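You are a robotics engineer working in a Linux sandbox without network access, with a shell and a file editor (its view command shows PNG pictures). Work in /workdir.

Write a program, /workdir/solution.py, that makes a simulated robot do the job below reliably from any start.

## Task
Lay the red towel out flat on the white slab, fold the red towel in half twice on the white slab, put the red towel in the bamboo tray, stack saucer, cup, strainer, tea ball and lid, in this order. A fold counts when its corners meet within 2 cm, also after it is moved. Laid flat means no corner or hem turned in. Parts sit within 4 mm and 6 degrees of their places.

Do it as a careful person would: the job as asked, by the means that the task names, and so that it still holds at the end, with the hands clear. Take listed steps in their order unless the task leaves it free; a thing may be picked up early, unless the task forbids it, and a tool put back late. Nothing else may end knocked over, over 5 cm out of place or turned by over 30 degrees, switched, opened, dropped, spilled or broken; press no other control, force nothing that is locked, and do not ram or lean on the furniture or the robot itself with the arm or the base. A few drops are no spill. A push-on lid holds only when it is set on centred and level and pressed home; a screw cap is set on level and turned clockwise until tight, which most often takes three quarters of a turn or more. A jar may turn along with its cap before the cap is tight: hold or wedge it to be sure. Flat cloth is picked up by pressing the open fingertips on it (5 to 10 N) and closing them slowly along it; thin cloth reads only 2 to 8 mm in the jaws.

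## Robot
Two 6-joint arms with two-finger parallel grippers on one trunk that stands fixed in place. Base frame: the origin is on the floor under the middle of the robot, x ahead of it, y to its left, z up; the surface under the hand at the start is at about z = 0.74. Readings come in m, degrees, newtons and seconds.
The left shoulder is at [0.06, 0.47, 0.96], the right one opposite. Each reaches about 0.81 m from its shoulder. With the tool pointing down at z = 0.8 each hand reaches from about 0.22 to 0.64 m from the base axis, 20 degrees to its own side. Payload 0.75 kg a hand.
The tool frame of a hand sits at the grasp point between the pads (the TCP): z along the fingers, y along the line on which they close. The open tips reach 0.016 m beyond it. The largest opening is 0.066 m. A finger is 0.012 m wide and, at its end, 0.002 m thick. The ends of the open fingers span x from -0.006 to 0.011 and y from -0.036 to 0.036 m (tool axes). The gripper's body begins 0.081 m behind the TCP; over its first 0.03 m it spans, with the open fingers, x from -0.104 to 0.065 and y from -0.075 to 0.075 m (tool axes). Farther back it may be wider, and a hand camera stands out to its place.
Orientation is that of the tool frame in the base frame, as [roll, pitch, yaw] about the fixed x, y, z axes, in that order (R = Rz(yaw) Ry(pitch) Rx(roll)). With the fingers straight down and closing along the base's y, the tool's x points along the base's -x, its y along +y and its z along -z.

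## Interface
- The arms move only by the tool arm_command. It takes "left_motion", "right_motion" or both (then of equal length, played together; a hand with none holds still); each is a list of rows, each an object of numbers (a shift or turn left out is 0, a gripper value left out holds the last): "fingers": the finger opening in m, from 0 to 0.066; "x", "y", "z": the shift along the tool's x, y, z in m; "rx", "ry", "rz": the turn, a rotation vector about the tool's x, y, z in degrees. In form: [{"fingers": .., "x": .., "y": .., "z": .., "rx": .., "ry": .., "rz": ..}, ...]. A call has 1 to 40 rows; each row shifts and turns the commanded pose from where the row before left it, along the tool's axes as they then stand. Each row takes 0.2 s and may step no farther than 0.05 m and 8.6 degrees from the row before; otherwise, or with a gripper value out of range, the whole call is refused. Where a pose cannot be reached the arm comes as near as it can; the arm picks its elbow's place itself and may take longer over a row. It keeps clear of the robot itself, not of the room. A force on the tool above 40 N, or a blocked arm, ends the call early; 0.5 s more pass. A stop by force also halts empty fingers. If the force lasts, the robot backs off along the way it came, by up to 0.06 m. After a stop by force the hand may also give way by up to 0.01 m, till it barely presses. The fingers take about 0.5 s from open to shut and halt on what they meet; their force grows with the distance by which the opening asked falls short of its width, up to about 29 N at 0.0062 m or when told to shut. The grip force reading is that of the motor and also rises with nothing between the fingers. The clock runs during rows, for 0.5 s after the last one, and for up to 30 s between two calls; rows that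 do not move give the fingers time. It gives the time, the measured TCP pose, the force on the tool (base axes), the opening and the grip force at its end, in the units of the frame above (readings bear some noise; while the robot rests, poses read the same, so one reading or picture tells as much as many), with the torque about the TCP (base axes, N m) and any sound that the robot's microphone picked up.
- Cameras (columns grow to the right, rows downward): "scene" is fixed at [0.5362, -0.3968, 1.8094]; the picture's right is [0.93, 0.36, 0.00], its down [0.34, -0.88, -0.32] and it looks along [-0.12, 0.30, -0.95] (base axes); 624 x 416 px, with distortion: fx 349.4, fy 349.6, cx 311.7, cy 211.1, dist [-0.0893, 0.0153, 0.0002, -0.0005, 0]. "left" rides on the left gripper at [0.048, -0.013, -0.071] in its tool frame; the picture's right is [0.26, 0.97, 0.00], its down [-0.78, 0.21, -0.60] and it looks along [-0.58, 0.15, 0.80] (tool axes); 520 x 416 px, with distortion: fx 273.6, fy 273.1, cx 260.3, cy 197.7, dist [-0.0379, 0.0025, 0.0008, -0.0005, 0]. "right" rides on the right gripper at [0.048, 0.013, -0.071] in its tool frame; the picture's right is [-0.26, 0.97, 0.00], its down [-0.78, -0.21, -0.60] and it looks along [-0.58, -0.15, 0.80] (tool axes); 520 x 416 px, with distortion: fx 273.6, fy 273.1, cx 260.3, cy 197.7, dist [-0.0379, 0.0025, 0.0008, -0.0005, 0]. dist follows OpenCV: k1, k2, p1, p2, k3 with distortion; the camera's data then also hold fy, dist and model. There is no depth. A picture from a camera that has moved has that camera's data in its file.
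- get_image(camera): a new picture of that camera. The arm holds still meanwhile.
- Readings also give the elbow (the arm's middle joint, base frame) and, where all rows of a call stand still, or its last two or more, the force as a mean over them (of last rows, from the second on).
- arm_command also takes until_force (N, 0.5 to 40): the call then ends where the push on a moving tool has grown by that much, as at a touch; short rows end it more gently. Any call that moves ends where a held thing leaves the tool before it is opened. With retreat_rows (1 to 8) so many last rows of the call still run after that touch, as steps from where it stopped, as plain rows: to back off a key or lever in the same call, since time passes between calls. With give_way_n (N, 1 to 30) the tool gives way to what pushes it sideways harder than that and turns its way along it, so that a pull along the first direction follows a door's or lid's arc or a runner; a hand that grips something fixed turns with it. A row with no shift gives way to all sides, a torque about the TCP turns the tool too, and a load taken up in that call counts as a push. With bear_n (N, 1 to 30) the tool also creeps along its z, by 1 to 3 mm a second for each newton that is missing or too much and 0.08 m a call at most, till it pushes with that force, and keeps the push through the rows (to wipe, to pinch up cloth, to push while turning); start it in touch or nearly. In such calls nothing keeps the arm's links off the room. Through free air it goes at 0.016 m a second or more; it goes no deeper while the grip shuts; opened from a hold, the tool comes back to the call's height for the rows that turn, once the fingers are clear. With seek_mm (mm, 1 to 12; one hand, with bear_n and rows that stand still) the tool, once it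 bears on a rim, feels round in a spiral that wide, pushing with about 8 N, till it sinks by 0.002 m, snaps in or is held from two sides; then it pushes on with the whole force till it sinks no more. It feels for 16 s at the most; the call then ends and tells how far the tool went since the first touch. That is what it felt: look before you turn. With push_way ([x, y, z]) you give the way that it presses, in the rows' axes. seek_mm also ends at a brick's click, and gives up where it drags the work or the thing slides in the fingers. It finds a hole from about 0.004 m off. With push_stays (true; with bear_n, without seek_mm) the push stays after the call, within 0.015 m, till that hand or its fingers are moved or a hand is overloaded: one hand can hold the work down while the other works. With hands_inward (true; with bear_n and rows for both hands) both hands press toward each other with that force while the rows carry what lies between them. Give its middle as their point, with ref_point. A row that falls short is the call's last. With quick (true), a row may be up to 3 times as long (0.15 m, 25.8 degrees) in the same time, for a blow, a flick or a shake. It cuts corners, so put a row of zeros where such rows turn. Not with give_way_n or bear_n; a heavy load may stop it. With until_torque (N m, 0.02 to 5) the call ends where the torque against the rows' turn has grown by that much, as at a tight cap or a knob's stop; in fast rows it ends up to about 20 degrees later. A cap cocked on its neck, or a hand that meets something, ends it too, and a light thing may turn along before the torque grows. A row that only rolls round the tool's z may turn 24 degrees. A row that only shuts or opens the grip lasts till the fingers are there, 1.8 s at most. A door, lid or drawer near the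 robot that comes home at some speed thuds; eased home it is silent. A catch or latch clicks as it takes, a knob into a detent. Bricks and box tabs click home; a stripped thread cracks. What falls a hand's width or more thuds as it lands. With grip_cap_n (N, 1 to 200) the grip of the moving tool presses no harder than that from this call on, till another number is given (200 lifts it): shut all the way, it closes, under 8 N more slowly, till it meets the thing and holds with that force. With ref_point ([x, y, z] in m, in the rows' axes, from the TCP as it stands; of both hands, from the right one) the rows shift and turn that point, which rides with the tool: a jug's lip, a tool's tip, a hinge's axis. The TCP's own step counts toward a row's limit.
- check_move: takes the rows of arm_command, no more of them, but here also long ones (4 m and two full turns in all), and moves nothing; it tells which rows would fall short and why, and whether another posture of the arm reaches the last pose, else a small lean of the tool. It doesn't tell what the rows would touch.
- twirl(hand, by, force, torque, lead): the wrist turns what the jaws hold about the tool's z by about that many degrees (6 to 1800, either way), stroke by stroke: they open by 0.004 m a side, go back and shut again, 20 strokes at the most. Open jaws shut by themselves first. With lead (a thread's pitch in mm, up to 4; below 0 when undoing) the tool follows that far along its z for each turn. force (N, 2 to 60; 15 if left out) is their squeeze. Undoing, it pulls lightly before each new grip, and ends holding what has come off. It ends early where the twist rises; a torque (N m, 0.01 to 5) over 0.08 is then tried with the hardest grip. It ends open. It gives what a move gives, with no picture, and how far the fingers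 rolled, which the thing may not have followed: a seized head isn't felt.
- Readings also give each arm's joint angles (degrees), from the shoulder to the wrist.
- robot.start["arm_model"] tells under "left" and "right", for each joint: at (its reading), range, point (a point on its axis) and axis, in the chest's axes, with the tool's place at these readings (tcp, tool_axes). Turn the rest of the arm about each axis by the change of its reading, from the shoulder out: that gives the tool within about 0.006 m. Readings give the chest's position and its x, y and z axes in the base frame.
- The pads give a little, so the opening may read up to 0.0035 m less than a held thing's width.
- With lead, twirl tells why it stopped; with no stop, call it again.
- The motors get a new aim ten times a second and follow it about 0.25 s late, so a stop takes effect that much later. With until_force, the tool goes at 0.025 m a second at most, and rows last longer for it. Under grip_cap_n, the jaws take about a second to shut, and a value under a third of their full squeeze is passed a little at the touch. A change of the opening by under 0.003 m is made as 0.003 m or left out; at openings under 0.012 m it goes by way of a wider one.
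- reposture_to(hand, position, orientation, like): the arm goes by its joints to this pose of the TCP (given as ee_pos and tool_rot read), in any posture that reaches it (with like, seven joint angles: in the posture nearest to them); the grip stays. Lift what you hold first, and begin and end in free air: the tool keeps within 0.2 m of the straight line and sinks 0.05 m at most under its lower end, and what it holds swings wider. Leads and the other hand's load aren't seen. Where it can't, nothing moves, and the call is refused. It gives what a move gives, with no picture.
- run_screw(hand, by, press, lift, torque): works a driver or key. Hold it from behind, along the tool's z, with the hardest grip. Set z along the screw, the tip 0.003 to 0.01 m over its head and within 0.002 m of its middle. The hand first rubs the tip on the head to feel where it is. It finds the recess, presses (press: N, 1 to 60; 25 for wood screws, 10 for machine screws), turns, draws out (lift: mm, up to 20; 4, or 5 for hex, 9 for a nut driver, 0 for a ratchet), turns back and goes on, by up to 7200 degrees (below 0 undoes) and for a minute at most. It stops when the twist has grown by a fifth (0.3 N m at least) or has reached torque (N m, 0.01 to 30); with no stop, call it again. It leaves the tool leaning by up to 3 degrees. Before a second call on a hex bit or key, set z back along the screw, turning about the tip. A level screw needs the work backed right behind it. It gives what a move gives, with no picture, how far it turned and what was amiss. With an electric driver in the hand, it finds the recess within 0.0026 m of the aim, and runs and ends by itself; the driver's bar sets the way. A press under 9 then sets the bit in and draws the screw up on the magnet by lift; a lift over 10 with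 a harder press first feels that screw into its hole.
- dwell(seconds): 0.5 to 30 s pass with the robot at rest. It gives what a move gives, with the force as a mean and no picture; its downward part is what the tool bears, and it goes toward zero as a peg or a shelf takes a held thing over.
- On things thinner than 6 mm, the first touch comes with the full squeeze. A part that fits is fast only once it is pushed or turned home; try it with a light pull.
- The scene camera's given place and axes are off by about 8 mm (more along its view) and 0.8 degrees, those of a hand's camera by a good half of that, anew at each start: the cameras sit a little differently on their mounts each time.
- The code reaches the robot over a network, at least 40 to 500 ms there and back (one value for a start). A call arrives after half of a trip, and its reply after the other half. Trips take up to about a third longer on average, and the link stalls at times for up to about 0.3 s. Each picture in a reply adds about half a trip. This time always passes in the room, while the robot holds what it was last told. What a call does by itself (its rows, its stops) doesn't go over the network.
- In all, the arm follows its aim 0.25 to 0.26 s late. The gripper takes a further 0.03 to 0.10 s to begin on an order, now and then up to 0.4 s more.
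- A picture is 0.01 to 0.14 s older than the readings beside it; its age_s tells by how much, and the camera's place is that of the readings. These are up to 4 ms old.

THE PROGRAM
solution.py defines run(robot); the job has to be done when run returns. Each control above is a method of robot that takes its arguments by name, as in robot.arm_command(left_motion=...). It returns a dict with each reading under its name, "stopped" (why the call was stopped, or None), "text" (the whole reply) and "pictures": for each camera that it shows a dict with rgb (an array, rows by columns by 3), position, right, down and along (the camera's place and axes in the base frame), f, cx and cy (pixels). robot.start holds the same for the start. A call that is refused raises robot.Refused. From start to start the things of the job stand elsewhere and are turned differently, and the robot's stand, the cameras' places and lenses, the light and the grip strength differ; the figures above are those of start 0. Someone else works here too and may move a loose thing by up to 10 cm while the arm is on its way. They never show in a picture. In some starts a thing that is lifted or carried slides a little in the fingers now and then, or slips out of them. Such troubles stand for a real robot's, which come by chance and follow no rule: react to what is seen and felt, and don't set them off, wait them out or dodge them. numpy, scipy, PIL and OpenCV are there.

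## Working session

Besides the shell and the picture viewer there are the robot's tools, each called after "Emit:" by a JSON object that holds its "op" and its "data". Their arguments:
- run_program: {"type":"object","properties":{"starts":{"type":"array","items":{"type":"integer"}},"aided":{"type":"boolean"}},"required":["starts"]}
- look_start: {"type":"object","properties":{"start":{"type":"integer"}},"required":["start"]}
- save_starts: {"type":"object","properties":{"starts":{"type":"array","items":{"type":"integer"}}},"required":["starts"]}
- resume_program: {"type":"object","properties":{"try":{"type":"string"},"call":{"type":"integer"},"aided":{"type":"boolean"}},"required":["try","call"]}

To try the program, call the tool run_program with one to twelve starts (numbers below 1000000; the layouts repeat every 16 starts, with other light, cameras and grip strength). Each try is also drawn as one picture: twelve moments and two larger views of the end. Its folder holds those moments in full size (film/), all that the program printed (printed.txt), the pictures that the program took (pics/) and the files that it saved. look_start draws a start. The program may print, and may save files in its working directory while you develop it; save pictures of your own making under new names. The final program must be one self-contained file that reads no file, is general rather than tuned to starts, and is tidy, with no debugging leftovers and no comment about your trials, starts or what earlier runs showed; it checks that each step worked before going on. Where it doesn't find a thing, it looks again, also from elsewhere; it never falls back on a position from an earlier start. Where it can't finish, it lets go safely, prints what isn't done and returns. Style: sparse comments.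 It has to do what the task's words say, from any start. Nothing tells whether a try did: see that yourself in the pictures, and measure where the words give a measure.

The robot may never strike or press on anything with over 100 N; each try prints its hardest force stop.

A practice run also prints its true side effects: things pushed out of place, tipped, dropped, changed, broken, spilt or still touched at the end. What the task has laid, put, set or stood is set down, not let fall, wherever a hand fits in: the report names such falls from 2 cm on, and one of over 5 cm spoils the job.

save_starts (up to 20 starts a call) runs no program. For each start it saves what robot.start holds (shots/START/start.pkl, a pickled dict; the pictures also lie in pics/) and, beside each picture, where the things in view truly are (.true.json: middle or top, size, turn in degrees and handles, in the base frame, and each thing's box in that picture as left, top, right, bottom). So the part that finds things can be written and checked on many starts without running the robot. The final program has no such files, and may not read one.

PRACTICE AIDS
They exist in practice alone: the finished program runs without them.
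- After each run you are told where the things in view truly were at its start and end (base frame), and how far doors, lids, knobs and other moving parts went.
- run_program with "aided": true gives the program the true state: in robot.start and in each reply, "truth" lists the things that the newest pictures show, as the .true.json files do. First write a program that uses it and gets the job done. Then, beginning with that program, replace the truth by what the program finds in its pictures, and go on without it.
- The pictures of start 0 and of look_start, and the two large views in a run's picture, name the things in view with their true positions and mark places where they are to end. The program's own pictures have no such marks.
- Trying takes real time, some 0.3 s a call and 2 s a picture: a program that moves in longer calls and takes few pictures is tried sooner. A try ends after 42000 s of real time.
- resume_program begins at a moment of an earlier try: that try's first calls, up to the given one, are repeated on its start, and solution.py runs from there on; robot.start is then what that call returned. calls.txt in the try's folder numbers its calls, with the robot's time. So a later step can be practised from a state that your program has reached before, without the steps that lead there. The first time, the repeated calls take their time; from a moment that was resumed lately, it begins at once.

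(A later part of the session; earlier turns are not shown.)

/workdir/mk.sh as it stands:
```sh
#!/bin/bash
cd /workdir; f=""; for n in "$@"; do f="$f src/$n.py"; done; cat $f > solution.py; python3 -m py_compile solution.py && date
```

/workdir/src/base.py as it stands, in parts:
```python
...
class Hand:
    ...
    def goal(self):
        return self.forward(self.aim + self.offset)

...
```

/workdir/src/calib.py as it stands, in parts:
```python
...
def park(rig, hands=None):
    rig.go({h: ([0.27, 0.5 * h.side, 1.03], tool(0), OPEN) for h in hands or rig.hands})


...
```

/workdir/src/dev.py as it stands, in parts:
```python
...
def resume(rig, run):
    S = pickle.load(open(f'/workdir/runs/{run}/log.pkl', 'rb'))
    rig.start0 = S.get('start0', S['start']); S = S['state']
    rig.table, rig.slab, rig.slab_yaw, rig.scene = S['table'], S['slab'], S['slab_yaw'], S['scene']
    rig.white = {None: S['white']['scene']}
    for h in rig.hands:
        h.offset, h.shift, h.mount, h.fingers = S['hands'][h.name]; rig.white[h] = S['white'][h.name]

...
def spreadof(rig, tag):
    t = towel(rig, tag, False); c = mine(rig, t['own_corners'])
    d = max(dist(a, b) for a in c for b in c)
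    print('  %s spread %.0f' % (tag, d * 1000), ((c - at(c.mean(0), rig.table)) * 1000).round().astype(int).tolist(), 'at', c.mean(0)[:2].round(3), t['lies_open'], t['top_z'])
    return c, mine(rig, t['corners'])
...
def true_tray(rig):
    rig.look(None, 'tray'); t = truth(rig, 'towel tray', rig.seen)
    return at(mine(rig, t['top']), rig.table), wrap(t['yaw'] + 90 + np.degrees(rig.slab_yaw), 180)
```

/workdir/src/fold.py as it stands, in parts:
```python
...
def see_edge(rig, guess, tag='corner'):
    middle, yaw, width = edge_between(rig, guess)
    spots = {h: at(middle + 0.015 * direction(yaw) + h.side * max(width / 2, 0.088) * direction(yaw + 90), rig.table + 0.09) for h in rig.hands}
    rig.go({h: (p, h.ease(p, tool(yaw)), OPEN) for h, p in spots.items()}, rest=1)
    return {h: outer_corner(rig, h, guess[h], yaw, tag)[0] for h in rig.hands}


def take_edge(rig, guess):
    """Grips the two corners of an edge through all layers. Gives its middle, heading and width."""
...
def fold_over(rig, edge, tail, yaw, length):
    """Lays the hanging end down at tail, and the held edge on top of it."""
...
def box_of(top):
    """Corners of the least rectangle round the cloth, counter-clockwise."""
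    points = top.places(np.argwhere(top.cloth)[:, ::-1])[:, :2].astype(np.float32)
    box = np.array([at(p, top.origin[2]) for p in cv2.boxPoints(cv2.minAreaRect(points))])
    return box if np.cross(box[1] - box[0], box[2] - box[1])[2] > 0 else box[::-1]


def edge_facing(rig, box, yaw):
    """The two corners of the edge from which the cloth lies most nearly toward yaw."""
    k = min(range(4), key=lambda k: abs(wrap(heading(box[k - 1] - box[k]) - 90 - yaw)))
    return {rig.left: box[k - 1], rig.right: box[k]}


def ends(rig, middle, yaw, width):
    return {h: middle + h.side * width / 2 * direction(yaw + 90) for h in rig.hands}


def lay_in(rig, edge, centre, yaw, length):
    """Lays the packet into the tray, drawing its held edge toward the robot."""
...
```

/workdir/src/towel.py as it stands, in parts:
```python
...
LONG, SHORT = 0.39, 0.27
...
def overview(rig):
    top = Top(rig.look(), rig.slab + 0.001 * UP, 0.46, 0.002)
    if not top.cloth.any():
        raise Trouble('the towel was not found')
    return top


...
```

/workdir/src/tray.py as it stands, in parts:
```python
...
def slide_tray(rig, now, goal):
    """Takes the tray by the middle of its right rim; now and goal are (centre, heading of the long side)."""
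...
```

```bash
cd /workdir && cat src/cam.py src/calib.py
```

```text
# ---------------------------------------------------------------- cameras

class View:
    """A picture with the place and axes that its camera really had."""

    def __init__(self, picture, hand=None):
        self.rgb, self.hand = picture['rgb'], hand
        self.K = np.array([[picture['f'], 0, picture['cx']], [0, picture.get('fy', picture['f']), picture['cy']], [0, 0, 1.0]])
        self.lens = np.array(picture.get('dist', np.zeros(5)), float)
        u, _, v = np.linalg.svd(np.array([picture['right'], picture['down'], picture['along']], float).T)
        self.p, self.R = np.array(picture['position'], float), u @ v
        self.f = self.K[0, 0]

    def pixels(self, points):
        c = (np.asarray(points, float) - self.p) @ self.R
        depth = np.where(c[..., 2] > 1e-3, c[..., 2], np.nan)
        x, y = c[..., 0] / depth, c[..., 1] / depth
        k1, k2, p1, p2, k3 = self.lens
        r = x * x + y * y
        r = np.where(r < 2.5, r, np.nan)
        s = 1 + r * (k1 + r * (k2 + r * k3))
        u, v = x * s + 2 * p1 * x * y + p2 * (r + 2 * x * x), y * s + p1 * (r + 2 * y * y) + 2 * p2 * x * y
        return np.nan_to_num(np.stack([u * self.K[0, 0] + self.K[0, 2], v * self.K[1, 1] + self.K[1, 2]], -1), nan=-1e4)

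    def sights(self, pixels):
        """Lines of sight in the camera's own axes."""
        pixels = np.asarray(pixels, float).reshape(-1, 1, 2)
        if not len(pixels):
            return np.zeros((0, 3))
        stop = (cv2.TERM_CRITERIA_COUNT, 20, 0)
        flat = cv2.undistortPointsIter(pixels, self.K, self.lens, None, None, stop).reshape(-1, 2)
        return np.c_[flat, np.ones(len(flat))]

    def on_plane(self, pixels, z):
        rays = self.sights(pixels) @ self.R.T
        return self.p + rays * ((z - self.p[2]) / np.minimum(rays[:, 2], -1e-3))[:, None]

    def within(self, pixels, margin=2):
        h, w = self.rgb.shape[:2]
        return np.all((pixels >= margin) & (pixels <= np.array([w, h]) - 1 - margin), -1)


def sample(image, pixels):
    pixels = np.asarray(pixels, float)
    if image.ndim == 3:
        return np.stack([sample(image[..., k], pixels) for k in range(image.shape[2])], -1)
    return ndimage.map_coordinates(image, [pixels[..., 1], pixels[..., 0]], order=1, mode='nearest')


def edge_points(image, least):
    """Sub-pixel edge points of a smooth one-channel image, with normals toward the brighter side."""
    gx, gy = cv2.Sobel(image, cv2.CV_32F, 1, 0) / 8, cv2.Sobel(image, cv2.CV_32F, 0, 1) / 8
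    size = np.hypot(gx, gy)
    ys, xs = np.nonzero(size[4:-4, 4:-4] > least)
    ys, xs = ys + 4, xs + 4
    points, mid = np.c_[xs, ys].astype(float), size[ys, xs]
    normals = np.c_[gx[ys, xs], gy[ys, xs]] / mid[:, None]
    back, front = sample(size, points - normals), sample(size, points + normals)
    crest = (mid >= back) & (mid > front)
    shift = 0.5 * (back - front) / np.minimum(back - 2 * mid + front, -1e-6)
    return (points + shift[:, None] * normals)[crest], normals[crest]


def slab_edges(view):
    """Points where white borders on wood, and the normals toward the white."""
    rgb = cv2.GaussianBlur(view.rgb.astype(np.float32), (0, 0), 1.0) + 1
    points, normals = edge_points(np.ascontiguousarray(rgb[..., 2]), 7)
    white, wood = sample(rgb, points + 3.5 * normals), sample(rgb, points - 3.5 * normals)
    r, g, b = (wood / white).T
    keep = (white[:, 2] > 100) & (white[:, 0] < 1.3 * white[:, 2]) & (wood[:, 0] > 55)
    keep &= (r > 1.3 * b) & (r < 2.6 * b) & (r > 1.15 * g) & (r < 1.7 * g) & (g > 1.1 * b)
    return points[keep], normals[keep]


def rectangle(centre, yaw, size, z):
    """Corners, counter-clockwise from the near right one."""
    signs = np.array([[-1, -1], [1, -1], [1, 1], [-1, 1]]) * np.asarray(size) / 2
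    return at(centre, z) + np.c_[signs, np.zeros(4)] @ about_z(yaw).T


def find_slab(view, z):
    """Rough centre and yaw of the slab: its edge points vote for them."""
    points, normals = slab_edges(view)
    spots = view.on_plane(points, z)[:, :2]
    along = view.on_plane(points + normals[:, ::-1] * [1, -1], z)[:, :2] - spots
    inward = view.on_plane(points + normals, z)[:, :2] - spots
    across = along[:, ::-1] * [1, -1] / np.linalg.norm(along, axis=1)[:, None]
    across *= np.sign(np.sum(across * inward, 1))[:, None]
    grid = np.stack(np.meshgrid(np.arange(0.2, 0.8, 0.008), np.arange(-0.4, 0.4, 0.008)), -1).reshape(-1, 2)
    best = (0, None, 0)
    for yaw in np.radians(np.arange(-20, 21, 2)):
        axes, votes = about_z(yaw)[:2, :2], np.zeros(len(grid))
        local, facing, centres = spots @ axes, across @ axes, grid @ axes
        for k in (0, 1):
            for sign in (-1, 1):
                own = local[facing[:, k] * -sign > 0.95][::2]
                near = np.abs(own[:, k] - centres[:, k, None] - sign * SLAB[k] / 2) < 0.008
                near &= np.abs(own[:, 1 - k] - centres[:, 1 - k, None]) < SLAB[1 - k] / 2
                votes += np.sqrt(near.sum(1))
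        if votes.max() > best[0]:
            best = (votes.max(), grid[votes.argmax()], yaw)
    return best[1:] if best[0] > 10 else None


def off_line(p, R, sights, a, b):
    """Angle by which each sight misses the line from a to b, and the line's normal in the picture."""
    normal = R.T @ np.cross(b - p, a - p)
    normal /= np.hypot(normal[0], normal[1])
    return sights @ normal, normal[:2]


def robust_fit(misses, z, scale, rounds=2):
    """Gauss-Newton on misses(z) with outliers played down; z is in units of its prior spread."""
    for _ in range(rounds):
        r = misses(z)
        J = np.array([(misses(z + 1e-3 * e) - r) / 1e-3 for e in np.eye(len(z))]).T
        w = 1 / (scale ** 2 + r ** 2)
        z = z - np.linalg.solve(J.T @ (J * w[:, None]) + np.eye(len(z)), J.T @ (w * r) + z)
    return z


def some(indices, most):
    return indices[np.linspace(0, len(indices) - 1, min(len(indices), most)).astype(int)]


def finger_lines():
    """Outline of the open fingers' ends in tool axes, as the hand camera sees it."""
    lines = [((14.0, 14.7, -14.0), (7.9, 1.9, 16.0)), ((8.35, 0, 15.8), (-2.2, 0, 15.9)), ((-2.2, 0, 15.9), (-11.9, 2.7, -14.0))]
    return [[(np.array(p) / 1000 + [0, OPEN / 2, 0]) * [1, side, 1] for p in line[::side]] for side in (-1, 1) for line in lines]


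def calibrate(rig, scene, shots):
    """Fits joint offsets, camera mounts and the slab's place to the slab's edges and the fingers' outline."""
    found = find_slab(scene, rig.table)
    if found is None:
        raise Trouble('the white slab was not found')
    arm = np.r_[0.015, 0.008, 0.008, 0.035, 0.02, 0.05, [0.007] * 3, [0.006] * 3, 0.3, [0.003] * 3]
    prior = np.r_[0.03, 0.03, 0.03, 0.01, 0.0005, 0.0005, [0.01] * 3, [0.015] * 3, 0.3, arm, arm]
    own = {rig.left: slice(13, 29), rig.right: slice(29, 45)}
    mounts, outlines = {}, {}
    for h in rig.hands:
        view, q = next((v, q) for v, q in shots if v.hand is h)
        _, _, tcp, R = h.links(q)
        mounts[h] = (R.T @ (view.p - tcp), R.T @ view.R)
        backdrop = np.max([v.rgb.max(2) for v, _ in shots if v.hand is h], 0).astype(np.float32)
        points, normals = edge_points(cv2.GaussianBlur(backdrop, (0, 0), 1.0), 15)
        outlines[h] = (view, view.sights(points), -normals)
    sources = [(v, q, (v, v.sights(e[0]), e[1])) for v, q in [(scene, None)] + shots for e in [slab_edges(v)]]

    def mount(x, h):
        return mounts[h][0] + x[own[h]][6:9], turned(x[own[h]][9:12]) @ mounts[h][1]

    def corners(x):
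        return rectangle(found[0] + x[:2], found[1] + x[2], SLAB + x[4:6], rig.table + x[3])

    def cases(x):
        """Camera place and axes, the edge shift of its optics, the lines it sees and its edge points."""
        c = corners(x)
        sides = list(zip(c, np.roll(c, -1, 0)))
        for view, q, edges in sources:
            if q is None:
                yield view.p + x[6:9], turned(x[9:12]) @ view.R, x[12], sides, edges
            else:
                y, (p, R) = x[own[view.hand]], mount(x, view.hand)
                _, _, tcp, Rt = view.hand.links(q + y[:6])
                yield tcp + y[13:] + Rt @ p, Rt @ R, y[12], sides, edges
        for h in rig.hands:
            yield *mount(x, h), 0.0, FINGER, outlines[h]

    z = np.zeros(len(prior))
    for gate, scale in ((45, 10), (25, 5), (12, 2), (5, 1), (2.5, 0.6), (1.5, 0.5)):
        picks = []
        for k, (p, R, _, lines, (view, sights, normals)) in enumerate(cases(z * prior)):
            picks.append([])
            for j, (a, b) in enumerate(lines):
                miss, normal = off_line(p, R, sights, a, b)
                rays = sights @ R.T
                across = np.cross(rays, np.cross(b - a, a - p))
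                along = (across @ (p - a)) / (across @ (b - a) + 1e-12)
                fits = np.nonzero((np.abs(miss) * view.f < gate) & (normals @ normal > 0.95) & (along > 0.04) & (along < 0.96))[0]
                if len(fits) >= 8 and (k < len(sources) or gate < 20):
                    picks[-1].append((j, sights[some(fits, 20 if k < len(sources) else 8)]))

        def misses(z):
            return np.concatenate([off_line(p, R, sights, *lines[j])[0] * edges[0].f - shift
                                   for (p, R, shift, lines, edges), pick in zip(cases(z * prior), picks) for j, sights in pick])

        z = robust_fit(misses, z, scale)
    x, left = z * prior, misses(z)
    for h in rig.hands:
        seen = sum(len(pick) for (v, _, _), pick in zip(sources, picks) if v.hand is h)
        if seen < 10 or np.median(np.abs(left)) > 0.5:
            raise Trouble('the cameras could not be matched to the slab')
    for h in rig.hands:
        h.offset, h.shift, h.mount = x[own[h]][:6], x[own[h]][13:], mount(x, h)
    for h in (None, *rig.hands):
        views = [v for v, _, _ in sources if v.hand is h]
        whites = [sample(v.rgb.astype(np.float32), points + 5 * normals) for v in views for points, normals in [slab_edges(v)]]
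        rig.white[h] = np.median(np.concatenate(whites), 0)
    for h in rig.hands:
        dark = np.max([v.rgb.max(2) for v, _ in shots if v.hand is h], 0) < 0.5 * rig.white[h].max()
        parts = ndimage.label(dark)[0]
        h.fingers = ndimage.binary_dilation(ndimage.binary_fill_holes(np.isin(parts, parts[-1]) & dark), iterations=4)
    rig.scene = (scene.p + x[6:9], turned(x[9:12]) @ scene.R)
    scene.p, scene.R = rig.scene
    rig.slab, rig.slab_yaw = corners(x).mean(0), found[1] + x[2]
    rig.table = rig.slab[2]
    rig.report = (x, left, [len(p) for p in picks])


FINGER = finger_lines()
SURVEY = [(0.26, 0.22, 1.08, -20, 0), (0.52, 0.24, 1.02, -125, 0), (0.33, 0.17, 0.93, -45, 0),
          (0.36, 0.30, 1.03, -50, -18), (0.42, 0.15, 1.0, -80, 25), (0.27, 0.20, 1.0, 15, 0)]


def park(rig, hands=None):
    rig.go({h: ([0.27, 0.5 * h.side, 1.03], tool(0), OPEN) for h in hands or rig.hands})


def survey(rig):
    park(rig)
    scene, shots = rig.look(), []
    for x, y, z, yaw, tilt in SURVEY:
        rig.go({h: ([x, y * h.side, z], tool(yaw * h.side, tilt)) for h in rig.hands}, rest=1)
        shots += [(rig.look(h), h.q) for h in rig.hands]
    calibrate(rig, scene, shots)
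    return scene, shots
```

```bash
cd /workdir && cat src/cloth.py src/towel.py
```

```text
# ---------------------------------------------------------------- seeing the towel

class Top:
    """What a view shows of a level square, as seen from above: rows run along x, columns along y."""

    def __init__(self, view, centre, half, step):
        self.view, self.step, self.origin = view, step, np.asarray(centre, float) - [half, half, 0]
        n = int(2 * half / step)
        pixels = view.pixels(self.places(np.stack(np.meshgrid(np.arange(n), np.arange(n)), -1))).astype(np.float32)
        self.rgb = cv2.remap(view.rgb, pixels, None, cv2.INTER_LINEAR).astype(np.float32) / view.white
        self.seen = cv2.remap(view.clear, pixels, None, cv2.INTER_NEAREST) > 0
        self.open = self.shaped(self.seen, cv2.MORPH_ERODE, 0.008)
        r, g, b = np.moveaxis(self.rgb, -1, 0)
        self.red = (r - g - 1.35 * np.maximum(g - b, 0)) / (r + 0.08)
        pink = self.shaped((self.red > 0.075) & (r - g > 0.03) & self.seen, cv2.MORPH_OPEN, 0.002)
        red = self.shaped(pink & (self.red > 0.3), cv2.MORPH_OPEN, 0.004)
        self.cloth = ndimage.binary_fill_holes(ndimage.binary_propagation(red, mask=self.shaped(pink, cv2.MORPH_CLOSE, 0.012)))

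    def shaped(self, mask, how, width):
        n = int(width / self.step) | 1
        disc = cv2.getStructuringElement(cv2.MORPH_ELLIPSE, (n, n))
        return cv2.morphologyEx(mask.astype(np.uint8), how, disc, borderType=cv2.BORDER_CONSTANT, borderValue=0) > 0

    def places(self, pixels):
        pixels = np.asarray(pixels, float)
        return self.origin + self.step * np.stack([pixels[..., 1], pixels[..., 0], 0 * pixels[..., 0]], -1)

    def pixels(self, places):
        return (np.asarray(places, float) - self.origin)[..., 1::-1] / self.step

    def value(self, image, places):
        return sample(image.astype(np.float32), self.pixels(places))

    def outlines(self):
        """Of each piece of cloth, counter-clockwise, a point a millimetre."""
        for line in cv2.findContours(self.cloth.astype(np.uint8), cv2.RETR_EXTERNAL, cv2.CHAIN_APPROX_NONE)[0]:
            if cv2.contourArea(line) * self.step ** 2 > 5e-4:
                line = self.places(ndimage.gaussian_filter1d(line[:, 0].astype(float), 0.8, axis=0, mode='wrap'))
                line = np.r_[line, line[:1]]
                way = np.r_[0, np.cumsum(np.linalg.norm(np.diff(line, axis=0), axis=1))]
                yield np.array([np.interp(np.arange(0, way[-1], 0.001), way, k) for k in line.T]).T

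    def grain(self, places):
        """Heading of the stripes there, up to a quarter turn, and how clear it is."""
        smooth = cv2.GaussianBlur(self.red, (0, 0), 0.0008 / self.step)
        slope = self.value(cv2.Sobel(smooth, -1, 0, 1), places) + 1j * self.value(cv2.Sobel(smooth, -1, 1, 0), places)
        total = np.sum(slope ** 4 / (np.abs(slope) ** 2 + 1e-9))
        return np.degrees(np.angle(total)) / 4, abs(total) / (np.sum(np.abs(slope) ** 2) + 1e-9)


def straight(points):
    """Middle and direction of the line through the points, and how far they stray from it."""
    middle = points.mean(0)
    way = np.linalg.svd(points - middle)[2][0]
    way *= np.sign(way @ (points[-1] - points[0]))
    return middle, way, float(np.sqrt(np.mean(np.cross(points - middle, way)[:, 2] ** 2)))


class Corner:
    """Where two straight edges of the outline meet. flaw is under 1 for a corner of the towel; ear is how much of its tip is missing."""

    def __init__(self, top, line, k):
        legs = [line[(k + s * np.arange(16, 46)) % len(line)] for s in (1, -1)]
        legs = [leg[top.value(top.open, leg) > 0.99] for leg in legs]
        self.flaw, self.point = np.inf, line[k]
        if min(map(len, legs)) < 12:
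            return
        (p, a, bent_a), (q, b, bent_b) = map(straight, legs)
        self.point = p + a * np.cross(q - p, b)[2] / (np.cross(a, b)[2] + 1e-9)
        self.edges, self.inward = (a, b), unit(a + b)
        self.ear = float(np.linalg.norm(line - self.point, axis=1).min())
        steps = np.arange(0.008, 0.05, 0.001)
        inside = self.point + steps[:, None, None] * a + steps[:, None] * b
        grain, clear = top.grain(inside[top.value(top.cloth & top.open, inside) > 0.99])
        self.flaws = np.array([abs(np.degrees(np.arccos(np.clip(a @ b, -1, 1))) - 90) / 20, max(bent_a, bent_b) / 0.002, self.ear / 0.022,
                               abs(wrap(grain - heading(self.inward) - 45, 90)) / 14, (1 - clear) / 0.7])
        self.flaw = float(self.flaws.max() + 0.1 * self.flaws.sum()) / 1.3


def find_corners(top):
    found = []
    for line in top.outlines():
        ahead, behind = np.roll(line, -28, 0) - line, np.roll(line, 28, 0) - line
        angle = np.degrees(np.arctan2(np.cross(ahead, behind)[:, 2], np.sum(ahead * behind, 1))) % 360
        peaks = (angle < 135) & (angle == ndimage.minimum_filter1d(angle, 35, mode='wrap')) & (top.value(top.open, line) > 0.99)
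        found += [Corner(top, line, k) for k in np.nonzero(peaks)[0]]
    return sorted((c for c in found if c.flaw < 3), key=lambda c: c.flaw)


# ---------------------------------------------------------------- handling the towel

LONG, SHORT = 0.39, 0.27
BITE = 0.022        # how far inside a corner the fingers close


def holds(h):
    return 0.0003 < h.gap < 0.016


def other(rig, h):
    return rig.right if h is rig.left else rig.left


def carry(h, p, tilt=0.0, yaw=None):
    p = np.array(p, float)
    return p, h.lean(p, yaw, tilt)


def overview(rig):
    top = Top(rig.look(), rig.slab + 0.001 * UP, 0.46, 0.002)
    if not top.cloth.any():
        raise Trouble('the towel was not found')
    return top


def end_of(top, way):
    """The cloth's farthest point that way, and the way into the cloth from there."""
    cloth = top.places(np.argwhere(top.cloth)[:, ::-1])
    if not len(cloth):
        return None
    point = cloth[np.argmax(cloth @ way)]
    return point, unit(cloth[np.linalg.norm(cloth - point, axis=1) < 0.045].mean(0) - point)


def straddling(rig, h, p, inward):
    """A pose with the fingertips level, on both sides of the line from p inward as nearly as the arm can."""
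    p = at(p, rig.table)
    off = wrap(heading(inward) - h.bearing(p), 180)
    for share in np.linspace(1, 0, 10):
        yaw = h.bearing(p) + share * off
        tilt = h.tilt_for(p, yaw)
        if tilt is not None and (abs(tilt) <= 20 or share == 0):
            return p, tool(yaw, tilt)
    raise Trouble(f'the {h.name} hand does not reach the towel')


def hover(rig, spots, height=0.12):
    """Close views of these spots."""
    rig.go({h: (*carry(h, at(p, rig.table + height)), OPEN) for h, p in spots.items()})
    return {h: Top(rig.look(h, 'hover'), at(p, rig.table + 0.001), 0.13, 0.0008) for h, p in spots.items()}


def pinch(rig, poses, width=0.06, force=4.0):
    rig.go({h: [(p + 0.06 * UP, R, width), (p + 0.015 * UP, R)] for h, (p, R) in poses.items()})
    rig.settle(poses, 0.002)
    rig.go({h: (p - 0.002 * UP, R) for h, (p, R) in poses.items()}, step=0.007, free=False)
    down = {h: h.aim for h in poses}
    for _ in range(3):
        rows = int(max(h.gap for h in poses) / 0.009) + 2
        shut = {h: [None, None, *np.linspace(h.gap, 0, rows + 1)[1:], 0] for h in poses}
        e1 = {h: h.tip - poses[h][0] for h in poses}
        if rig.send({h: [(h.pushing(-force * UP), w) for w in shut[h]] for h in poses}, free=False):
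            break
    for h in poses:
        rig.look(h, 'shut')
        print('  pinch', h.name, 'down', (e1[h] * 1000).round(1), 'shut', ((h.tip - poses[h][0]) * 1000).round(1), 'gap', h.gap, 't', rig.last['clock'])
        h.aim = down[h]
    rig.go({h: (p + 0.04 * UP, R) for h, (p, R) in poses.items()}, step=0.015)
    return all(holds(h) for h in poses)


def let_go(rig, hands):
    """Opens, and leaves upward and back."""
    rig.go({h: [(None, None, 0.015), (None, None, 0.03), (h.tip + 0.05 * UP,), (*carry(h, at(h.tip, max(h.tip[2], rig.table) + 0.1)), OPEN)] for h in hands}, step=0.02)


def take_end(rig, h, guess, way):
    """Grips the cloth at its farthest point that way."""
    for bite in (BITE, BITE + 0.01, BITE + 0.02):
        for _ in range(3):
            end = end_of(hover(rig, {h: guess})[h], way)
            if end is None:
                return False
            guess, moved = end[0], dist(end[0], guess)
            if moved < 0.03:
                break
        if pinch(rig, {h: straddling(rig, h, end[0] + bite * end[1], end[1])}):
            return True
    return False


def trail(rig, h, length):
    """Lets the towel hang out from the hand, and lays its tail toward the other arm. Gives the way of the tail."""
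    near = np.array([rig.slab[0] - 0.13, h.side * max(h.side * rig.slab[1] - 0.13, -0.12), 0])
    far = np.array([rig.slab[0] + 0.08, rig.slab[1] + h.side * 0.14, 0])
    way, z = unit(near - far), rig.table
    rig.go({h: [carry(h, at(h.tip, z + 0.15), 15), carry(h, at((h.tip + near) / 2, z + 0.42), 35), carry(h, at(near, z + 0.47), 45)]}, rest=3)
    corners_now(rig, 'high')
    if holds(h):
        rig.go({h: [carry(h, at(near, z + length), 40), carry(h, at(near - 0.1 * way, z + length - 0.06), 35),
                    carry(h, at(far, z + 0.1), 20)]}, step=0.025)
    return way


def abreast(rig, x, y, height, width, tilt=0.0, yaw=50.0):
    return {h: carry(h, [x, y + h.side * width / 2, rig.table + height], tilt, -yaw * h.side) for h in rig.hands}


def stretch(rig, x, y, height, least, most):
    """Moves the hands apart till the cloth between them is taut, and gives that width."""
    left, right = rig.hands
    rig.go(abreast(rig, x, y, height, least, 35), step=0.025)
    for width in np.arange(least + 0.02, most + 0.04, 0.02):
        if not (holds(left) and holds(right)):
            break
        rig.go(abreast(rig, x, y, height, width, 35), step=0.006, free=False)
        apart = dist(left.tip, right.tip)
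        print('   w %.3f apart %.4f' % (width, apart), left.gap, right.gap)
        if width - apart > 0.014:
            return apart


def together(*poses):
    return {h: [p[h] for p in poses] for h in poses[0]}


def spread(rig, least, most, drop, x_end):
    """Stretches the towel between the hands, and lays it down while drawing it toward the robot."""
    y, x = rig.slab[1] / 2, rig.slab[0] + 0.08
    rig.go({h: carry(h, at(h.tip, rig.table + 0.14), 10) for h in rig.hands})
    width = stretch(rig, x, y, drop + 0.06, least, most)
    corners_now(rig, 'taut')
    if width is None:
        return False
    width -= 0.01
    rig.go(together(abreast(rig, x + 0.04, y, drop + 0.02, width, 35), abreast(rig, x - 0.04, y, drop - 0.05, width, 30),
                    abreast(rig, x_end + 0.06, y, 0.05, width, 10), abreast(rig, x_end, y, 0.015, width)), step=0.02)
    corners_now(rig, 'laid')
    return all(holds(h) for h in rig.hands)


def true_corner(rig, h, guess, within=0.06):
    for _ in range(2):
        found = [c for c in find_corners(hover(rig, {h: guess})[h]) if dist(c.point, guess) < within]
        print('   corners', [((c.point * 1000).round()[:2].tolist(), c.flaws.round(1).tolist()) for c in found[:2]])
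        if not found:
            return None
        if dist(found[0].point, guess) < 0.02:
            break
        guess = found[0].point
    return found[0] if found[0].flaw < 1.2 else None


def open_up(rig, top):
    """From any heap to a towel that lies nearly flat."""
    way = np.array([-1.0, 0, 0])
    point = end_of(top, way)[0]
    h = min(rig.hands, key=lambda h: dist(h.shoulder, point))
    if not take_end(rig, h, point, way):
        return
    length = 0.3
    for _ in range(4):
        way = trail(rig, h, length)
        if not holds(h):
            return
        corners_now(rig, 'tail')
        point = end_of(overview(rig), way)[0]
        length = np.linalg.norm(h.tip - point) + 0.02
        print('  tail', point, 'length %.3f' % length)
        if length < 0.36:
            rig.go({h: carry(h, at(h.tip, rig.table + 0.03))})
            let_go(rig, [h])
            park(rig, [h])
        h = other(rig, h)
        if not take_end(rig, h, point, way):
            return
        if holds(other(rig, h)):
            break
        length = 0.41
    else:
        return
    if not spread(rig, length - 0.05, np.hypot(LONG, SHORT), 0.21, rig.slab[0] - 0.18):
        return
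    h = rig.right
    let_go(rig, [h])
    point = end_of(overview(rig), unit([1.0, 0.6 * h.side, 0]))[0]
    corner = true_corner(rig, h, point)
    if corner and pinch(rig, {h: straddling(rig, h, corner.point + BITE * corner.inward, corner.inward)}):
        spread(rig, LONG - 0.08, LONG, SHORT, rig.slab[0] - 0.18)
```

```bash
cd /workdir && cat src/tray.py src/fold.py src/dev.py src/e20.py
```

```text
# ---------------------------------------------------------------- the tray

TRAY = (0.26, 0.2)
WALL, RIM = 0.007, 0.022


def slide_tray(rig, now, goal):
    """Takes the tray by the middle of its right rim; now and goal are (centre, heading of the long side)."""
    h = rig.right
    (p, R), (p2, R2) = [(at(c - (TRAY[1] - WALL) / 2 * direction(yaw + 90), rig.table + 0.011), tool(yaw)) for c, yaw in (now, goal)]
    rig.go({h: [(p + 0.1 * UP, R, 0.03), (p + 0.03 * UP,)]})
    rig.settle([h], 0.002)
    rig.go({h: [(p,), (None, None, 0), (None,), (None,)]}, step=0.012)
    held = 0.003 < h.gap < 0.012
    if held:
        rig.go({h: (p2 + 0.002 * UP, R2)}, step=0.02, turn=4)
    rig.go({h: [(None, None, 0.03), (None,), (h.goal[0] + 0.1 * UP,)]})
    return held


# ---------------------------------------------------------------- folding

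INSET = BITE * 0.707


def on_edge(rig, middle, yaw, height, apart):
    """Both hands at the corners of an edge that runs across the heading yaw, leaning apart where it is short."""
    lean = 28 if apart < 0.2 else 0
    spots = {h: at(middle + h.side * apart / 2 * direction(yaw + 90), rig.table + height) for h in rig.hands}
    return {h: (p, h.ease(p, tool(yaw - 45 * h.side, lean))) for h, p in spots.items()}


def edge_between(rig, spots):
    a, b = spots[rig.left], spots[rig.right]
    return (a + b) / 2, heading(a - b) - 90, dist(a, b)


def outer_corner(rig, h, guess, yaw, tag='corner'):
    """Where the outermost lines of all layers meet at this hand's corner of an edge, and whether all of it is in view."""
    top = Top(rig.look(h, tag), at(guess, rig.table + 0.002), 0.1, 0.0008)
    axes = np.array([direction(yaw), direction(yaw - 90 * h.side)])
    spots = np.argwhere(top.cloth)
    local = (top.places(spots[:, ::-1]) - guess) @ axes.T
    corner = np.zeros(2)
    for _ in range(3):
        near = np.all(local < corner + 0.04, 1)
        if near.sum() < 100:
            return None, False
        corner = np.percentile(local[near], 0.3, axis=0)
    point = at(guess + corner @ axes, rig.table)
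    seen = top.view.within(top.view.pixels(point), 4)
    print('   ', tag, h.name, (point * 1000).round()[:2], seen)
    return point, seen


def see_edge(rig, guess, tag='corner'):
    middle, yaw, width = edge_between(rig, guess)
    spots = {h: at(middle + 0.015 * direction(yaw) + h.side * max(width / 2, 0.088) * direction(yaw + 90), rig.table + 0.09) for h in rig.hands}
    rig.go({h: (p, h.ease(p, tool(yaw)), OPEN) for h, p in spots.items()}, rest=1)
    return {h: outer_corner(rig, h, guess[h], yaw, tag)[0] for h in rig.hands}


def take_edge(rig, guess):
    """Grips the two corners of an edge through all layers. Gives its middle, heading and width."""
    corners = see_edge(rig, guess)
    if any(c is None for c in corners.values()):
        return None
    middle, yaw, width = edge_between(rig, corners)
    poses = on_edge(rig, middle + INSET * direction(yaw), yaw, 0.0, width - 2 * INSET)
    audit(rig, [poses], 0.062)
    rig.go({h: (p + 0.08 * UP + 0.03 * h.side * direction(yaw + 90), R) for h, (p, R) in poses.items()})
    if not pinch(rig, poses, 0.062, 2):
        return None
    return middle, yaw, width


def hoist(rig, edge, middle, yaw, height):
    """Lifts the held edge till the cloth hangs free, takes it to middle and draws it taut. Gives the hands' distance."""
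    start, first, width = edge
    apart = width - 2 * INSET + 0.03
    rig.go(on_edge(rig, start + 0.025 * direction(first), first, 0.06, apart), step=0.006, free=False)
    w0 = dist(rig.left.tip, rig.right.tip)
    apart = w0 + 0.008
    start = start + 0.05 * direction(first)
    path = [on_edge(rig, start, first, 0.5 * height, apart)]
    path += [on_edge(rig, start + s * (middle - start), first + s * (yaw - first), height, apart) for s in np.linspace(0, 1, 4)]
    rig.go(audit(rig, path), step=0.025, free=False)
    print('  taut', width - 2 * INSET, w0, dist(rig.left.tip, rig.right.tip), rig.left.gap, rig.right.gap)
    return apart


def fold_over(rig, edge, tail, yaw, length):
    """Lays the hanging end down at tail, and the held edge on top of it."""
    way, drop = direction(yaw), length - INSET
    apart = hoist(rig, edge, tail - 0.1 * drop * way, yaw, drop + 0.04)
    corners_now(rig, 'hang')
    path = [(-0.19, 1.0), (0.03, 0.92), (0.3, 0.77), (0.58, 0.51), (0.37, 0.43), (0.22, 0.33)]
    rig.go(audit(rig, [on_edge(rig, tail + s * drop * way, yaw, h * drop, apart) for s, h in path]), step=0.02, free=False)
    corners_now(rig, 'over')
    for ahead in (0.04, 0.02, 0.0, -0.02):
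        rig.go(on_edge(rig, tail + ahead * way, yaw, 0.05, apart), step=0.015, rest=1, free=False)
        corners = {h: outer_corner(rig, h, tail + h.side * edge[2] / 2 * direction(yaw + 90), yaw, 'over') for h in rig.hands}
        if all(seen for _, seen in corners.values()):
            break
    else:
        raise Trouble('no tail')
    tail, yaw, width = edge_between(rig, {h: c[0] for h, c in corners.items()})
    way = direction(yaw)
    rig.go(audit(rig, [on_edge(rig, tail + s * way, yaw, h, w) for s, h, w in [(0.01, 0.03, apart), (0.004, 0.014, apart), (0.008, 0.005, width - 0.022)]]), step=0.01, free=False)
    corners_now(rig, 'down'); state(rig, 'down')
    rig.go({h: [(None, None, 0.015), (None, None, 0.03), (None, None, 0.045), (h.goal[0] + 0.06 * UP,)] for h in rig.hands}, step=0.015, free=False)
    return tail, yaw, width


def press(rig, spots):
    """Presses the shut fingertips on each hand's spots in turn."""
    path = []
    for poses in spots:
        path += [{h: (p + z * UP, R, 0.0) for h, (p, R) in poses.items()} for z in (0.035, 0.015, -0.003, -0.003, 0.035)]
    rig.go(together(*path), step=0.012, free=False)


def box_of(top):
    """Corners of the least rectangle round the cloth, counter-clockwise."""
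    points = top.places(np.argwhere(top.cloth)[:, ::-1])[:, :2].astype(np.float32)
    box = np.array([at(p, top.origin[2]) for p in cv2.boxPoints(cv2.minAreaRect(points))])
    return box if np.cross(box[1] - box[0], box[2] - box[1])[2] > 0 else box[::-1]


def edge_facing(rig, box, yaw):
    """The two corners of the edge from which the cloth lies most nearly toward yaw."""
    k = min(range(4), key=lambda k: abs(wrap(heading(box[k - 1] - box[k]) - 90 - yaw)))
    return {rig.left: box[k - 1], rig.right: box[k]}


def ends(rig, middle, yaw, width):
    return {h: middle + h.side * width / 2 * direction(yaw + 90) for h in rig.hands}


def lay_in(rig, edge, centre, yaw, length):
    """Lays the packet into the tray, drawing its held edge toward the robot."""
    way, drop = direction(yaw), length - INSET
    end = centre - (length / 2 - INSET) * way
    apart = hoist(rig, edge, end + drop * way, yaw, drop + 0.06)
    corners_now(rig, 'hang')
    path = [(1.0, 1.0), (0.8, 0.85), (0.45, 0.5), (0.12, 0.15), (0.0, 0.0)]
    rig.go(audit(rig, [on_edge(rig, end + s * drop * way, yaw, 0.014 + h * drop, apart - 0.008 * (h == 0)) for s, h in path]), step=0.015, free=False)
    spreadof(rig, 'down')
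    rig.go({h: [(None, None, 0.012), (None, None, 0.024), (None, None, 0.036), (h.goal[0] + 0.06 * UP,)] for h in rig.hands}, step=0.015, free=False)

import pickle
np.set_printoptions(precision=4, suppress=True, linewidth=200)
LOG, MOVES = [], []
def truth(rig, name='red towel', reply=None):
    for t in (reply or rig.last).get('truth') or []:
        if t['name'] == name: return t
_look = Rig.look
def look(self, hand=None, tag=''):
    v = _look(self, hand); LOG[-1].update(p=v.p, R=v.R, tag=tag, table=self.table); return v
Rig.look = look
_picture = Rig.picture
def picture(self, cam, tag=''):
    pic = _picture(self, cam)
    LOG.append(dict(tag=tag, cam=cam, pic=pic, truth=self.seen.get('truth'), q={h.name: h.q.copy() for h in self.hands}, gap={h.name: h.gap for h in self.hands}, off={h.name: h.offset.copy() for h in self.hands}, clock=self.last['clock'], call=len(MOVES)))
    return pic
Rig.picture = picture
_send = Rig.send
def send(self, tracks, **o):
    ok = _send(self, tracks, **o)
    MOVES.append({h.name: dict(aim=h.aim.copy(), goal=h.goal[0], order=h.order.copy(), q=h.q.copy(), F=h.force.copy(), gap=h.gap, moved=h in tracks, tip=h.tip) for h in self.hands} | dict(ok=ok, stopped=self.last['stopped'], clock=self.last['clock'], text=self.last['text'], n=len(next(iter(tracks.values()))), o=o))
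    if not ok and not o.get('until_force'): print('!! call not played', self.last['clock'], self.last['stopped'], [l for l in self.last['text'].split('\n') if 'short' in l])
    return ok
Rig.send = send
def state(rig, tag, h=None):
    s = '%-8s t=%.0f ' % (tag, rig.last['clock'])
    for k in ([h] if h else rig.hands):
        s += '%s %s gap %.4f F %s | ' % (k.name[0], k.tip, k.gap, k.force)
    print(s)
def towel(rig, tag, show=True):
    rig.look(None, tag)
    t = truth(rig, reply=rig.seen)
    if t and show: print('  towel', tag, t['own_corners'], t['lies_open'], t['top_z'], {k: v for k, v in t.items() if k not in ('name', 'centre', 'corners', 'own_corners', 'lies_open', 'top_z', 'box')} or '')
    return t
def save(**extra):
    pickle.dump(dict(pics=LOG, moves=MOVES, **extra), open('log.pkl', 'wb'))

def mine(rig, p):
    s = np.array(truth(rig, 'white slab', rig.start0)['top'])
    return (np.array(p) - s) @ about_z(rig.slab_yaw).T + rig.slab
def corners_now(rig, tag, show=True):
    t = towel(rig, tag, False); c = mine(rig, t['own_corners'])
    if show: print('  towel', tag, (c * 1000).round().astype(int).tolist(), t['lies_open'], t['top_z'])
    return c
def keep(rig):
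    return dict(table=rig.table, slab=rig.slab, slab_yaw=rig.slab_yaw, scene=rig.scene, hands={h.name: (h.offset, h.shift, h.mount, h.fingers) for h in rig.hands},
                white={h.name if h else 'scene': w for h, w in rig.white.items()})
def resume(rig, run):
    S = pickle.load(open(f'/workdir/runs/{run}/log.pkl', 'rb'))
    rig.start0 = S.get('start0', S['start']); S = S['state']
    rig.table, rig.slab, rig.slab_yaw, rig.scene = S['table'], S['slab'], S['slab_yaw'], S['scene']
    rig.white = {None: S['white']['scene']}
    for h in rig.hands:
        h.offset, h.shift, h.mount, h.fingers = S['hands'][h.name]; rig.white[h] = S['white'][h.name]

def run(robot):
    rig = Rig(robot); rig.start0 = robot.start
    try: job(rig)
    except Trouble as e: print('TROUBLE', e)
    finally: save(start=robot.start, start0=rig.start0, state=keep(rig))

def variant():
    lines = open('/workdir/variant.txt').read().strip().split('\n')
    open('/workdir/variant.txt', 'w').write('\n'.join(lines[1:]) + '\n')
    print('VARIANT', lines[0]); return eval(lines[0])
def spreadof(rig, tag):
    t = towel(rig, tag, False); c = mine(rig, t['own_corners'])
    d = max(dist(a, b) for a in c for b in c)
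    print('  %s spread %.0f' % (tag, d * 1000), ((c - at(c.mean(0), rig.table)) * 1000).round().astype(int).tolist(), 'at', c.mean(0)[:2].round(3), t['lies_open'], t['top_z'])
    return c, mine(rig, t['corners'])
def press_open(rig, hands, to=0.064, force=3):
    down = {h: h.aim for h in hands}
    rig.send({h: [(h.pushing(-force * UP), o) for o in np.linspace(0, to, int(to / 0.008) + 1)] for h in hands}, free=False)
    for h in hands: h.aim = down[h]
    rig.go({h: (h.goal[0] + 0.05 * UP,) for h in hands}, step=0.015)
def audit(rig, path, gap=0.01):
    L, R = rig.hands
    print('  audit', [('' if all(h.reaches(*p[h][:2], 1) for h in p) else 'X', round(space(*(h.balls(*p[h][:2], gap) for h in rig.hands)) * 1000),
          round(min((b[0][:, 2] - b[1])[:14].min() - rig.table for b in (h.balls(*p[h][:2], gap) for h in rig.hands)) * 1000)) for p in path])
    return together(*path)
def true_tray(rig):
    rig.look(None, 'tray'); t = truth(rig, 'towel tray', rig.seen)
    return at(mine(rig, t['top']), rig.table), wrap(t['yaw'] + 90 + np.degrees(rig.slab_yaw), 180)

def job(rig):
    L, R = rig.hands
    resume(rig, '019_start9'); z = rig.table; V = variant()
    slide_tray(rig, true_tray(rig), (np.array([0.43, -0.42, z]), 0.0))
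    P = {h: at([0.42, 0.01 + h.side * 0.15], z) for h in rig.hands}
    rig.go({h: [(p + 0.1 * UP, tool(0, 0, 90 * h.side), 0.03), (p + 0.015 * UP,)] for h, p in P.items()})
    rig.go({h: (p - 0.008 * UP,) for h, p in P.items()}, step=0.007, free=False)
    rig.go({h: (p - 0.008 * UP - [0, 0.05, 0],) for h, p in P.items()}, step=0.01, free=False)
    rig.go({h: (h.goal[0] + 0.1 * UP,) for h in rig.hands}); park(rig)
    edge = take_edge(rig, edge_facing(rig, box_of(overview(rig)), 0))
    if not edge: return
    a = 50
    tail, yaw, width = fold_over(rig, edge, np.array([0.29, 0.02, z]) + LONG / 2 * direction(a - 90), a, SHORT)
    see_edge(rig, ends(rig, tail, yaw, width), 'fold1'); corners_now(rig, 'fold1')
    press(rig, [on_edge(rig, tail + s * direction(yaw), yaw, 0, width - 2 * s) for s in (0.022, 0.009)])
    see_edge(rig, ends(rig, tail, yaw, width), 'iron'); park(rig); corners_now(rig, 'iron')
```

```bash
cd /workdir && cat src/e19.py src/e6.py z.py; ls runs | tail -12; tail -1 runs/040*/calls.txt; cat shots/9/pics/000_scene.true.json | head -c 2500
```

```text
def see(rig, tag, spots):
    middle, yaw, width = edge_between(rig, spots)
    rig.go({h: (*p, OPEN) for h, p in on_edge(rig, middle + 0.015 * direction(yaw), yaw, 0.1, width - 0.03).items()})
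    for h in rig.hands: rig.look(h, tag)
    park(rig); spreadof(rig, tag); print(truth(rig, reply=rig.seen)['corners'])
def job(rig):
    L, R = rig.hands
    resume(rig, '034_start9'); z = rig.table; V = variant()
    edge = take_edge(rig, edge_facing(rig, box_of(overview(rig)), -20))
    if not edge: return
    tail, yaw = fold_over(rig, edge, np.array([0.34, 0.07, z]), 0, LONG)
    see(rig, 'fold2', {h: tail + h.side * SHORT / 4 * direction(yaw + 90) for h in rig.hands})
    T = true_tray(rig); goal = (np.array([0.40, -0.125, z]), 0.0)
    slide_tray(rig, T, goal); park(rig, [R])
    edge = take_edge(rig, edge_facing(rig, box_of(overview(rig)), 0))
    if not edge: return
    lay_in(rig, edge, *goal, LONG / 2)
    see(rig, 'in', {h: goal[0] + [-0.1, h.side * SHORT / 4, 0] for h in rig.hands})
    slide_tray(rig, goal, (np.array([0.435, -0.3, z]), 5.0)); park(rig); spreadof(rig, 'end')

def edges_of(corner, toward):
    return sorted(corner.edges, key=lambda e: -e @ toward)

def on_edge(rig, h, corner, toward, width, inset=0.012):
    a, b = edges_of(corner, toward)
    p = at(corner.point + (0.012 + width / 2) * a + inset * b, rig.table)
    yaw = h.bearing(p) + wrap(heading(a) + 90 - h.bearing(p), 180)
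    return p, h.lean(p, yaw)

def any_corner(rig, h, guess):
    found = [c for c in find_corners(hover(rig, {h: guess + [-0.03, 0, 0]})[h]) if dist(c.point, guess) < 0.04]
    print('   corners', [((c.point * 1000).round()[:2].tolist(), c.flaws.round(1).tolist()) for c in found[:2]])
    return found[0]

MODE = 'edge'
def job(rig):
    L, R = rig.hands
    resume(rig, '014_start9'); s = rig.slab
    c = corners_now(rig, 'begin')
    C = {L: any_corner(rig, L, c[1]), R: any_corner(rig, R, c[0])}
    W = 0.06
    if MODE == 'straddle':
        P = {h: straddling(rig, h, k.point + BITE * k.inward, k.inward) for h, k in C.items()}; yaw = -45
    else:
        P = {h: on_edge(rig, h, k, C[other(rig, h)].point - k.point, W) for h, k in C.items()}; yaw = 0
    print([heading(-Rt[:, 0]) for p, Rt in P.values()])
    if not pinch(rig, P, width=W, force=5): return
    y = 0.015; w0 = dist(L.tip, R.tip)
    A = lambda x, z, w: abreast(rig, x, y, z, w, 0, yaw)
    rig.go(together(A(0.42, 0.15, w0 - 0.03), A(0.32, 0.30, w0 - 0.03)), step=0.025)
    for w in (w0 - 0.01, w0 + 0.005):
        rig.go(A(0.32, 0.30, w), step=0.006, free=False); print(w, dist(L.tip, R.tip), L.gap, R.gap)
    w = dist(L.tip, R.tip) - 0.002
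    corners_now(rig, 'taut')
    rig.go(together(A(0.28, 0.25, w), A(0.36, 0.19, w), A(0.5, 0.04, w), A(0.54, 0.012, w)), step=0.02)
    corners_now(rig, 'laid')
    rig.go(A(0.54, -0.002, w), step=0.007, free=False)
    tracks = {}
    for h in rig.hands:
        p, Rt = h.goal; tracks[h] = []
        for k in range(9):
            o = 0.008 * k
            h.aim = h.inverse(p + [0, h.side * o / 2 * (MODE != 'straddle'), 0], Rt, h.aim + h.offset) - h.offset
            tracks[h].append((h.pushing(-3 * UP), o))
    down = {h: h.aim for h in rig.hands}
    rig.send(tracks, free=False)
    for h in rig.hands: rig.look(h, 'opened'); h.aim = down[h]
    rig.go({h: (h.goal[0] + 0.04 * UP,) for h in rig.hands}, step=0.015)
    c = corners_now(rig, 'x', False)
    hover(rig, {L: c[1], R: c[0]}); hover(rig, {L: c[2], R: c[3]})
    park(rig)
    corners_now(rig, 'flat')
import pickle,cv2,numpy as np,sys
from mont import mont
# z.py tags runs : scene pictures zoomed round the towel, hand pictures whole
ims=[];lab=[]
for s in sys.argv[2:]:
    D=pickle.load(open(f'runs/{s}/log.pkl','rb'))
    for k,d in enumerate(D['pics']):
        if any(d['tag'].startswith(t) for t in sys.argv[1].split(',')):
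            im=d['pic']['rgb'][...,::-1]
            if d['cam']=='scene':
                t=next((t for t in d['truth'] or [] if t['name']=='red towel'),None)
                b=t['box'] if t and 'box' in t else None
                if b is None:
                    f=im.astype(float);m=(f[...,2]>1.7*f[...,1])&(f[...,2]>90)&(f[...,1]<1.25*f[...,0]);ys,xs=np.nonzero(m);c=(np.median(xs),np.median(ys)) if len(xs) else (312,208)
                else: c=((b[0]+b[2])/2,(b[1]+b[3])/2)
                x=int(np.clip(c[0]-100,0,424));y=int(np.clip(c[1]-80,0,256))
                im=cv2.resize(im[y:y+160,x:x+200],(520,416),interpolation=cv2.INTER_CUBIC)
            ims.append(im);lab.append(f"{s[:3]}.{s[9:]} #{k} {d['tag']} {d['cam'][0]}")
n=len(ims);mont(ims,'v/m.png',3 if n<7 else 4 if n<13 else 5,0.9 if n<7 else 0.7 if n<13 else 0.58,labels=lab)
029_start9
030_start9
031_start9
032_start9
033_start9
034_start9
035_start9
036_start9
037_start9
038_start9
039_start9
040_start9
177 294.8 s get_image
{"time_s": 0.0, "things": [{"name": "red towel", "centre": [0.563, 0.052, 0.76], "corners": [[0.488, 0.009, 0.751], [0.54, -0.07, 0.741], [0.673, 0.09, 0.752], [0.571, 0.16, 0.741]], "top_z": 0.802, "own_corners": [[0.603, 0.163, 0.741], [0.512, 0.047, 0.741], [0.54, -0.07, 0.741], [0.663, 0.089, 0.741]], "lies_open": 0.22, "box": [240, 266, 326, 328]}, {"name": "white slab", "top": [0.448, -0.02, 0.74], "size": [0.5, 0.4], "yaw": -90.0}, {"name": "towel tray", "top": [0.435, -0.298, 0.746], "size": [0.186, 0.246], "yaw": -84.0}, {"name": "green saucer", "centre": [0.303, 0.278, 0.757], "size": [0.102, 0.102, 0.014], "yaw": -137.0, "tilt": 0, "foot_top_z": [0.75, 0.764], "box": [325, 172, 359, 204]}, {"name": "green tea cup", "centre": [0.668, 0.216, 0.773], "size": [0.062, 0.062, 0.066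], "yaw": -141.0, "tilt": 0, "foot_top_z": [0.74, 0.806], "box": [339, 302, 364, 327]}, {"name": "tea strainer", "centre": [0.464, 0.261, 0.771], "size": [0.063, 0.063, 0.043], "yaw": 169.0, "tilt": 0, "foot_top_z": [0.75, 0.793], "box": [339, 227, 361, 249]}, {"name": "pressed tea ball", "centre": [0.53, 0.27, 0.762], "size": [0.026, 0.026, 0.026], "yaw": -87.0, "tilt": 13, "foot_top_z": [0.745, 0.779], "box": [353, 258, 362, 268]}, {"name": "green cup lid", "centre": [0.551, 0.357, 0.766], "size": [0.064, 0.064, 0.033], "yaw": -88.0, "tilt": 0, "foot_top_z": [0.75, 0.783], "box": [378, 252, 400, 275]}, {"name": "bamboo tray", "centre": [0.435, -0.298, 0.751], "size": [0.2, 0.26, 0.022], "yaw": -84.0, "tilt": 0, "foot_top_z": [0.74, 0.762], "box": [111, 220, 199, 327]}]}
```

```bash
cd /workdir && cat > src/e21.py <<'EOF'

def job(rig):
    L, R = rig.hands
    resume(rig, '040_start9'); z = rig.table
    edge = take_edge(rig, edge_facing(rig, box_of(overview(rig)), -40))
    if not edge: return
    tail, yaw, width = fold_over(rig, edge, np.array([0.34, 0.07, z]), 0, LONG)
    see_edge(rig, ends(rig, tail, yaw, width), 'fold2'); park(rig); spreadof(rig, 'fold2')
    T = true_tray(rig); goal = (np.array([0.40, -0.145, z]), 0.0)
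    slide_tray(rig, T, goal); park(rig, [R])
    edge = take_edge(rig, edge_facing(rig, box_of(overview(rig)), 0))
    if not edge: return
    lay_in(rig, edge, *goal, LONG / 2)
    see_edge(rig, {h: goal[0] + [-0.1, h.side * SHORT / 4, 0] for h in rig.hands}, 'in'); park(rig); spreadof(rig, 'in')
    slide_tray(rig, goal, (np.array([0.435, -0.3, z]), 5.0)); park(rig); spreadof(rig, 'end')
EOF
./mk.sh base cam calib cloth dev towel tray fold e21
```

```text
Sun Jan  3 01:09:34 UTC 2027
```

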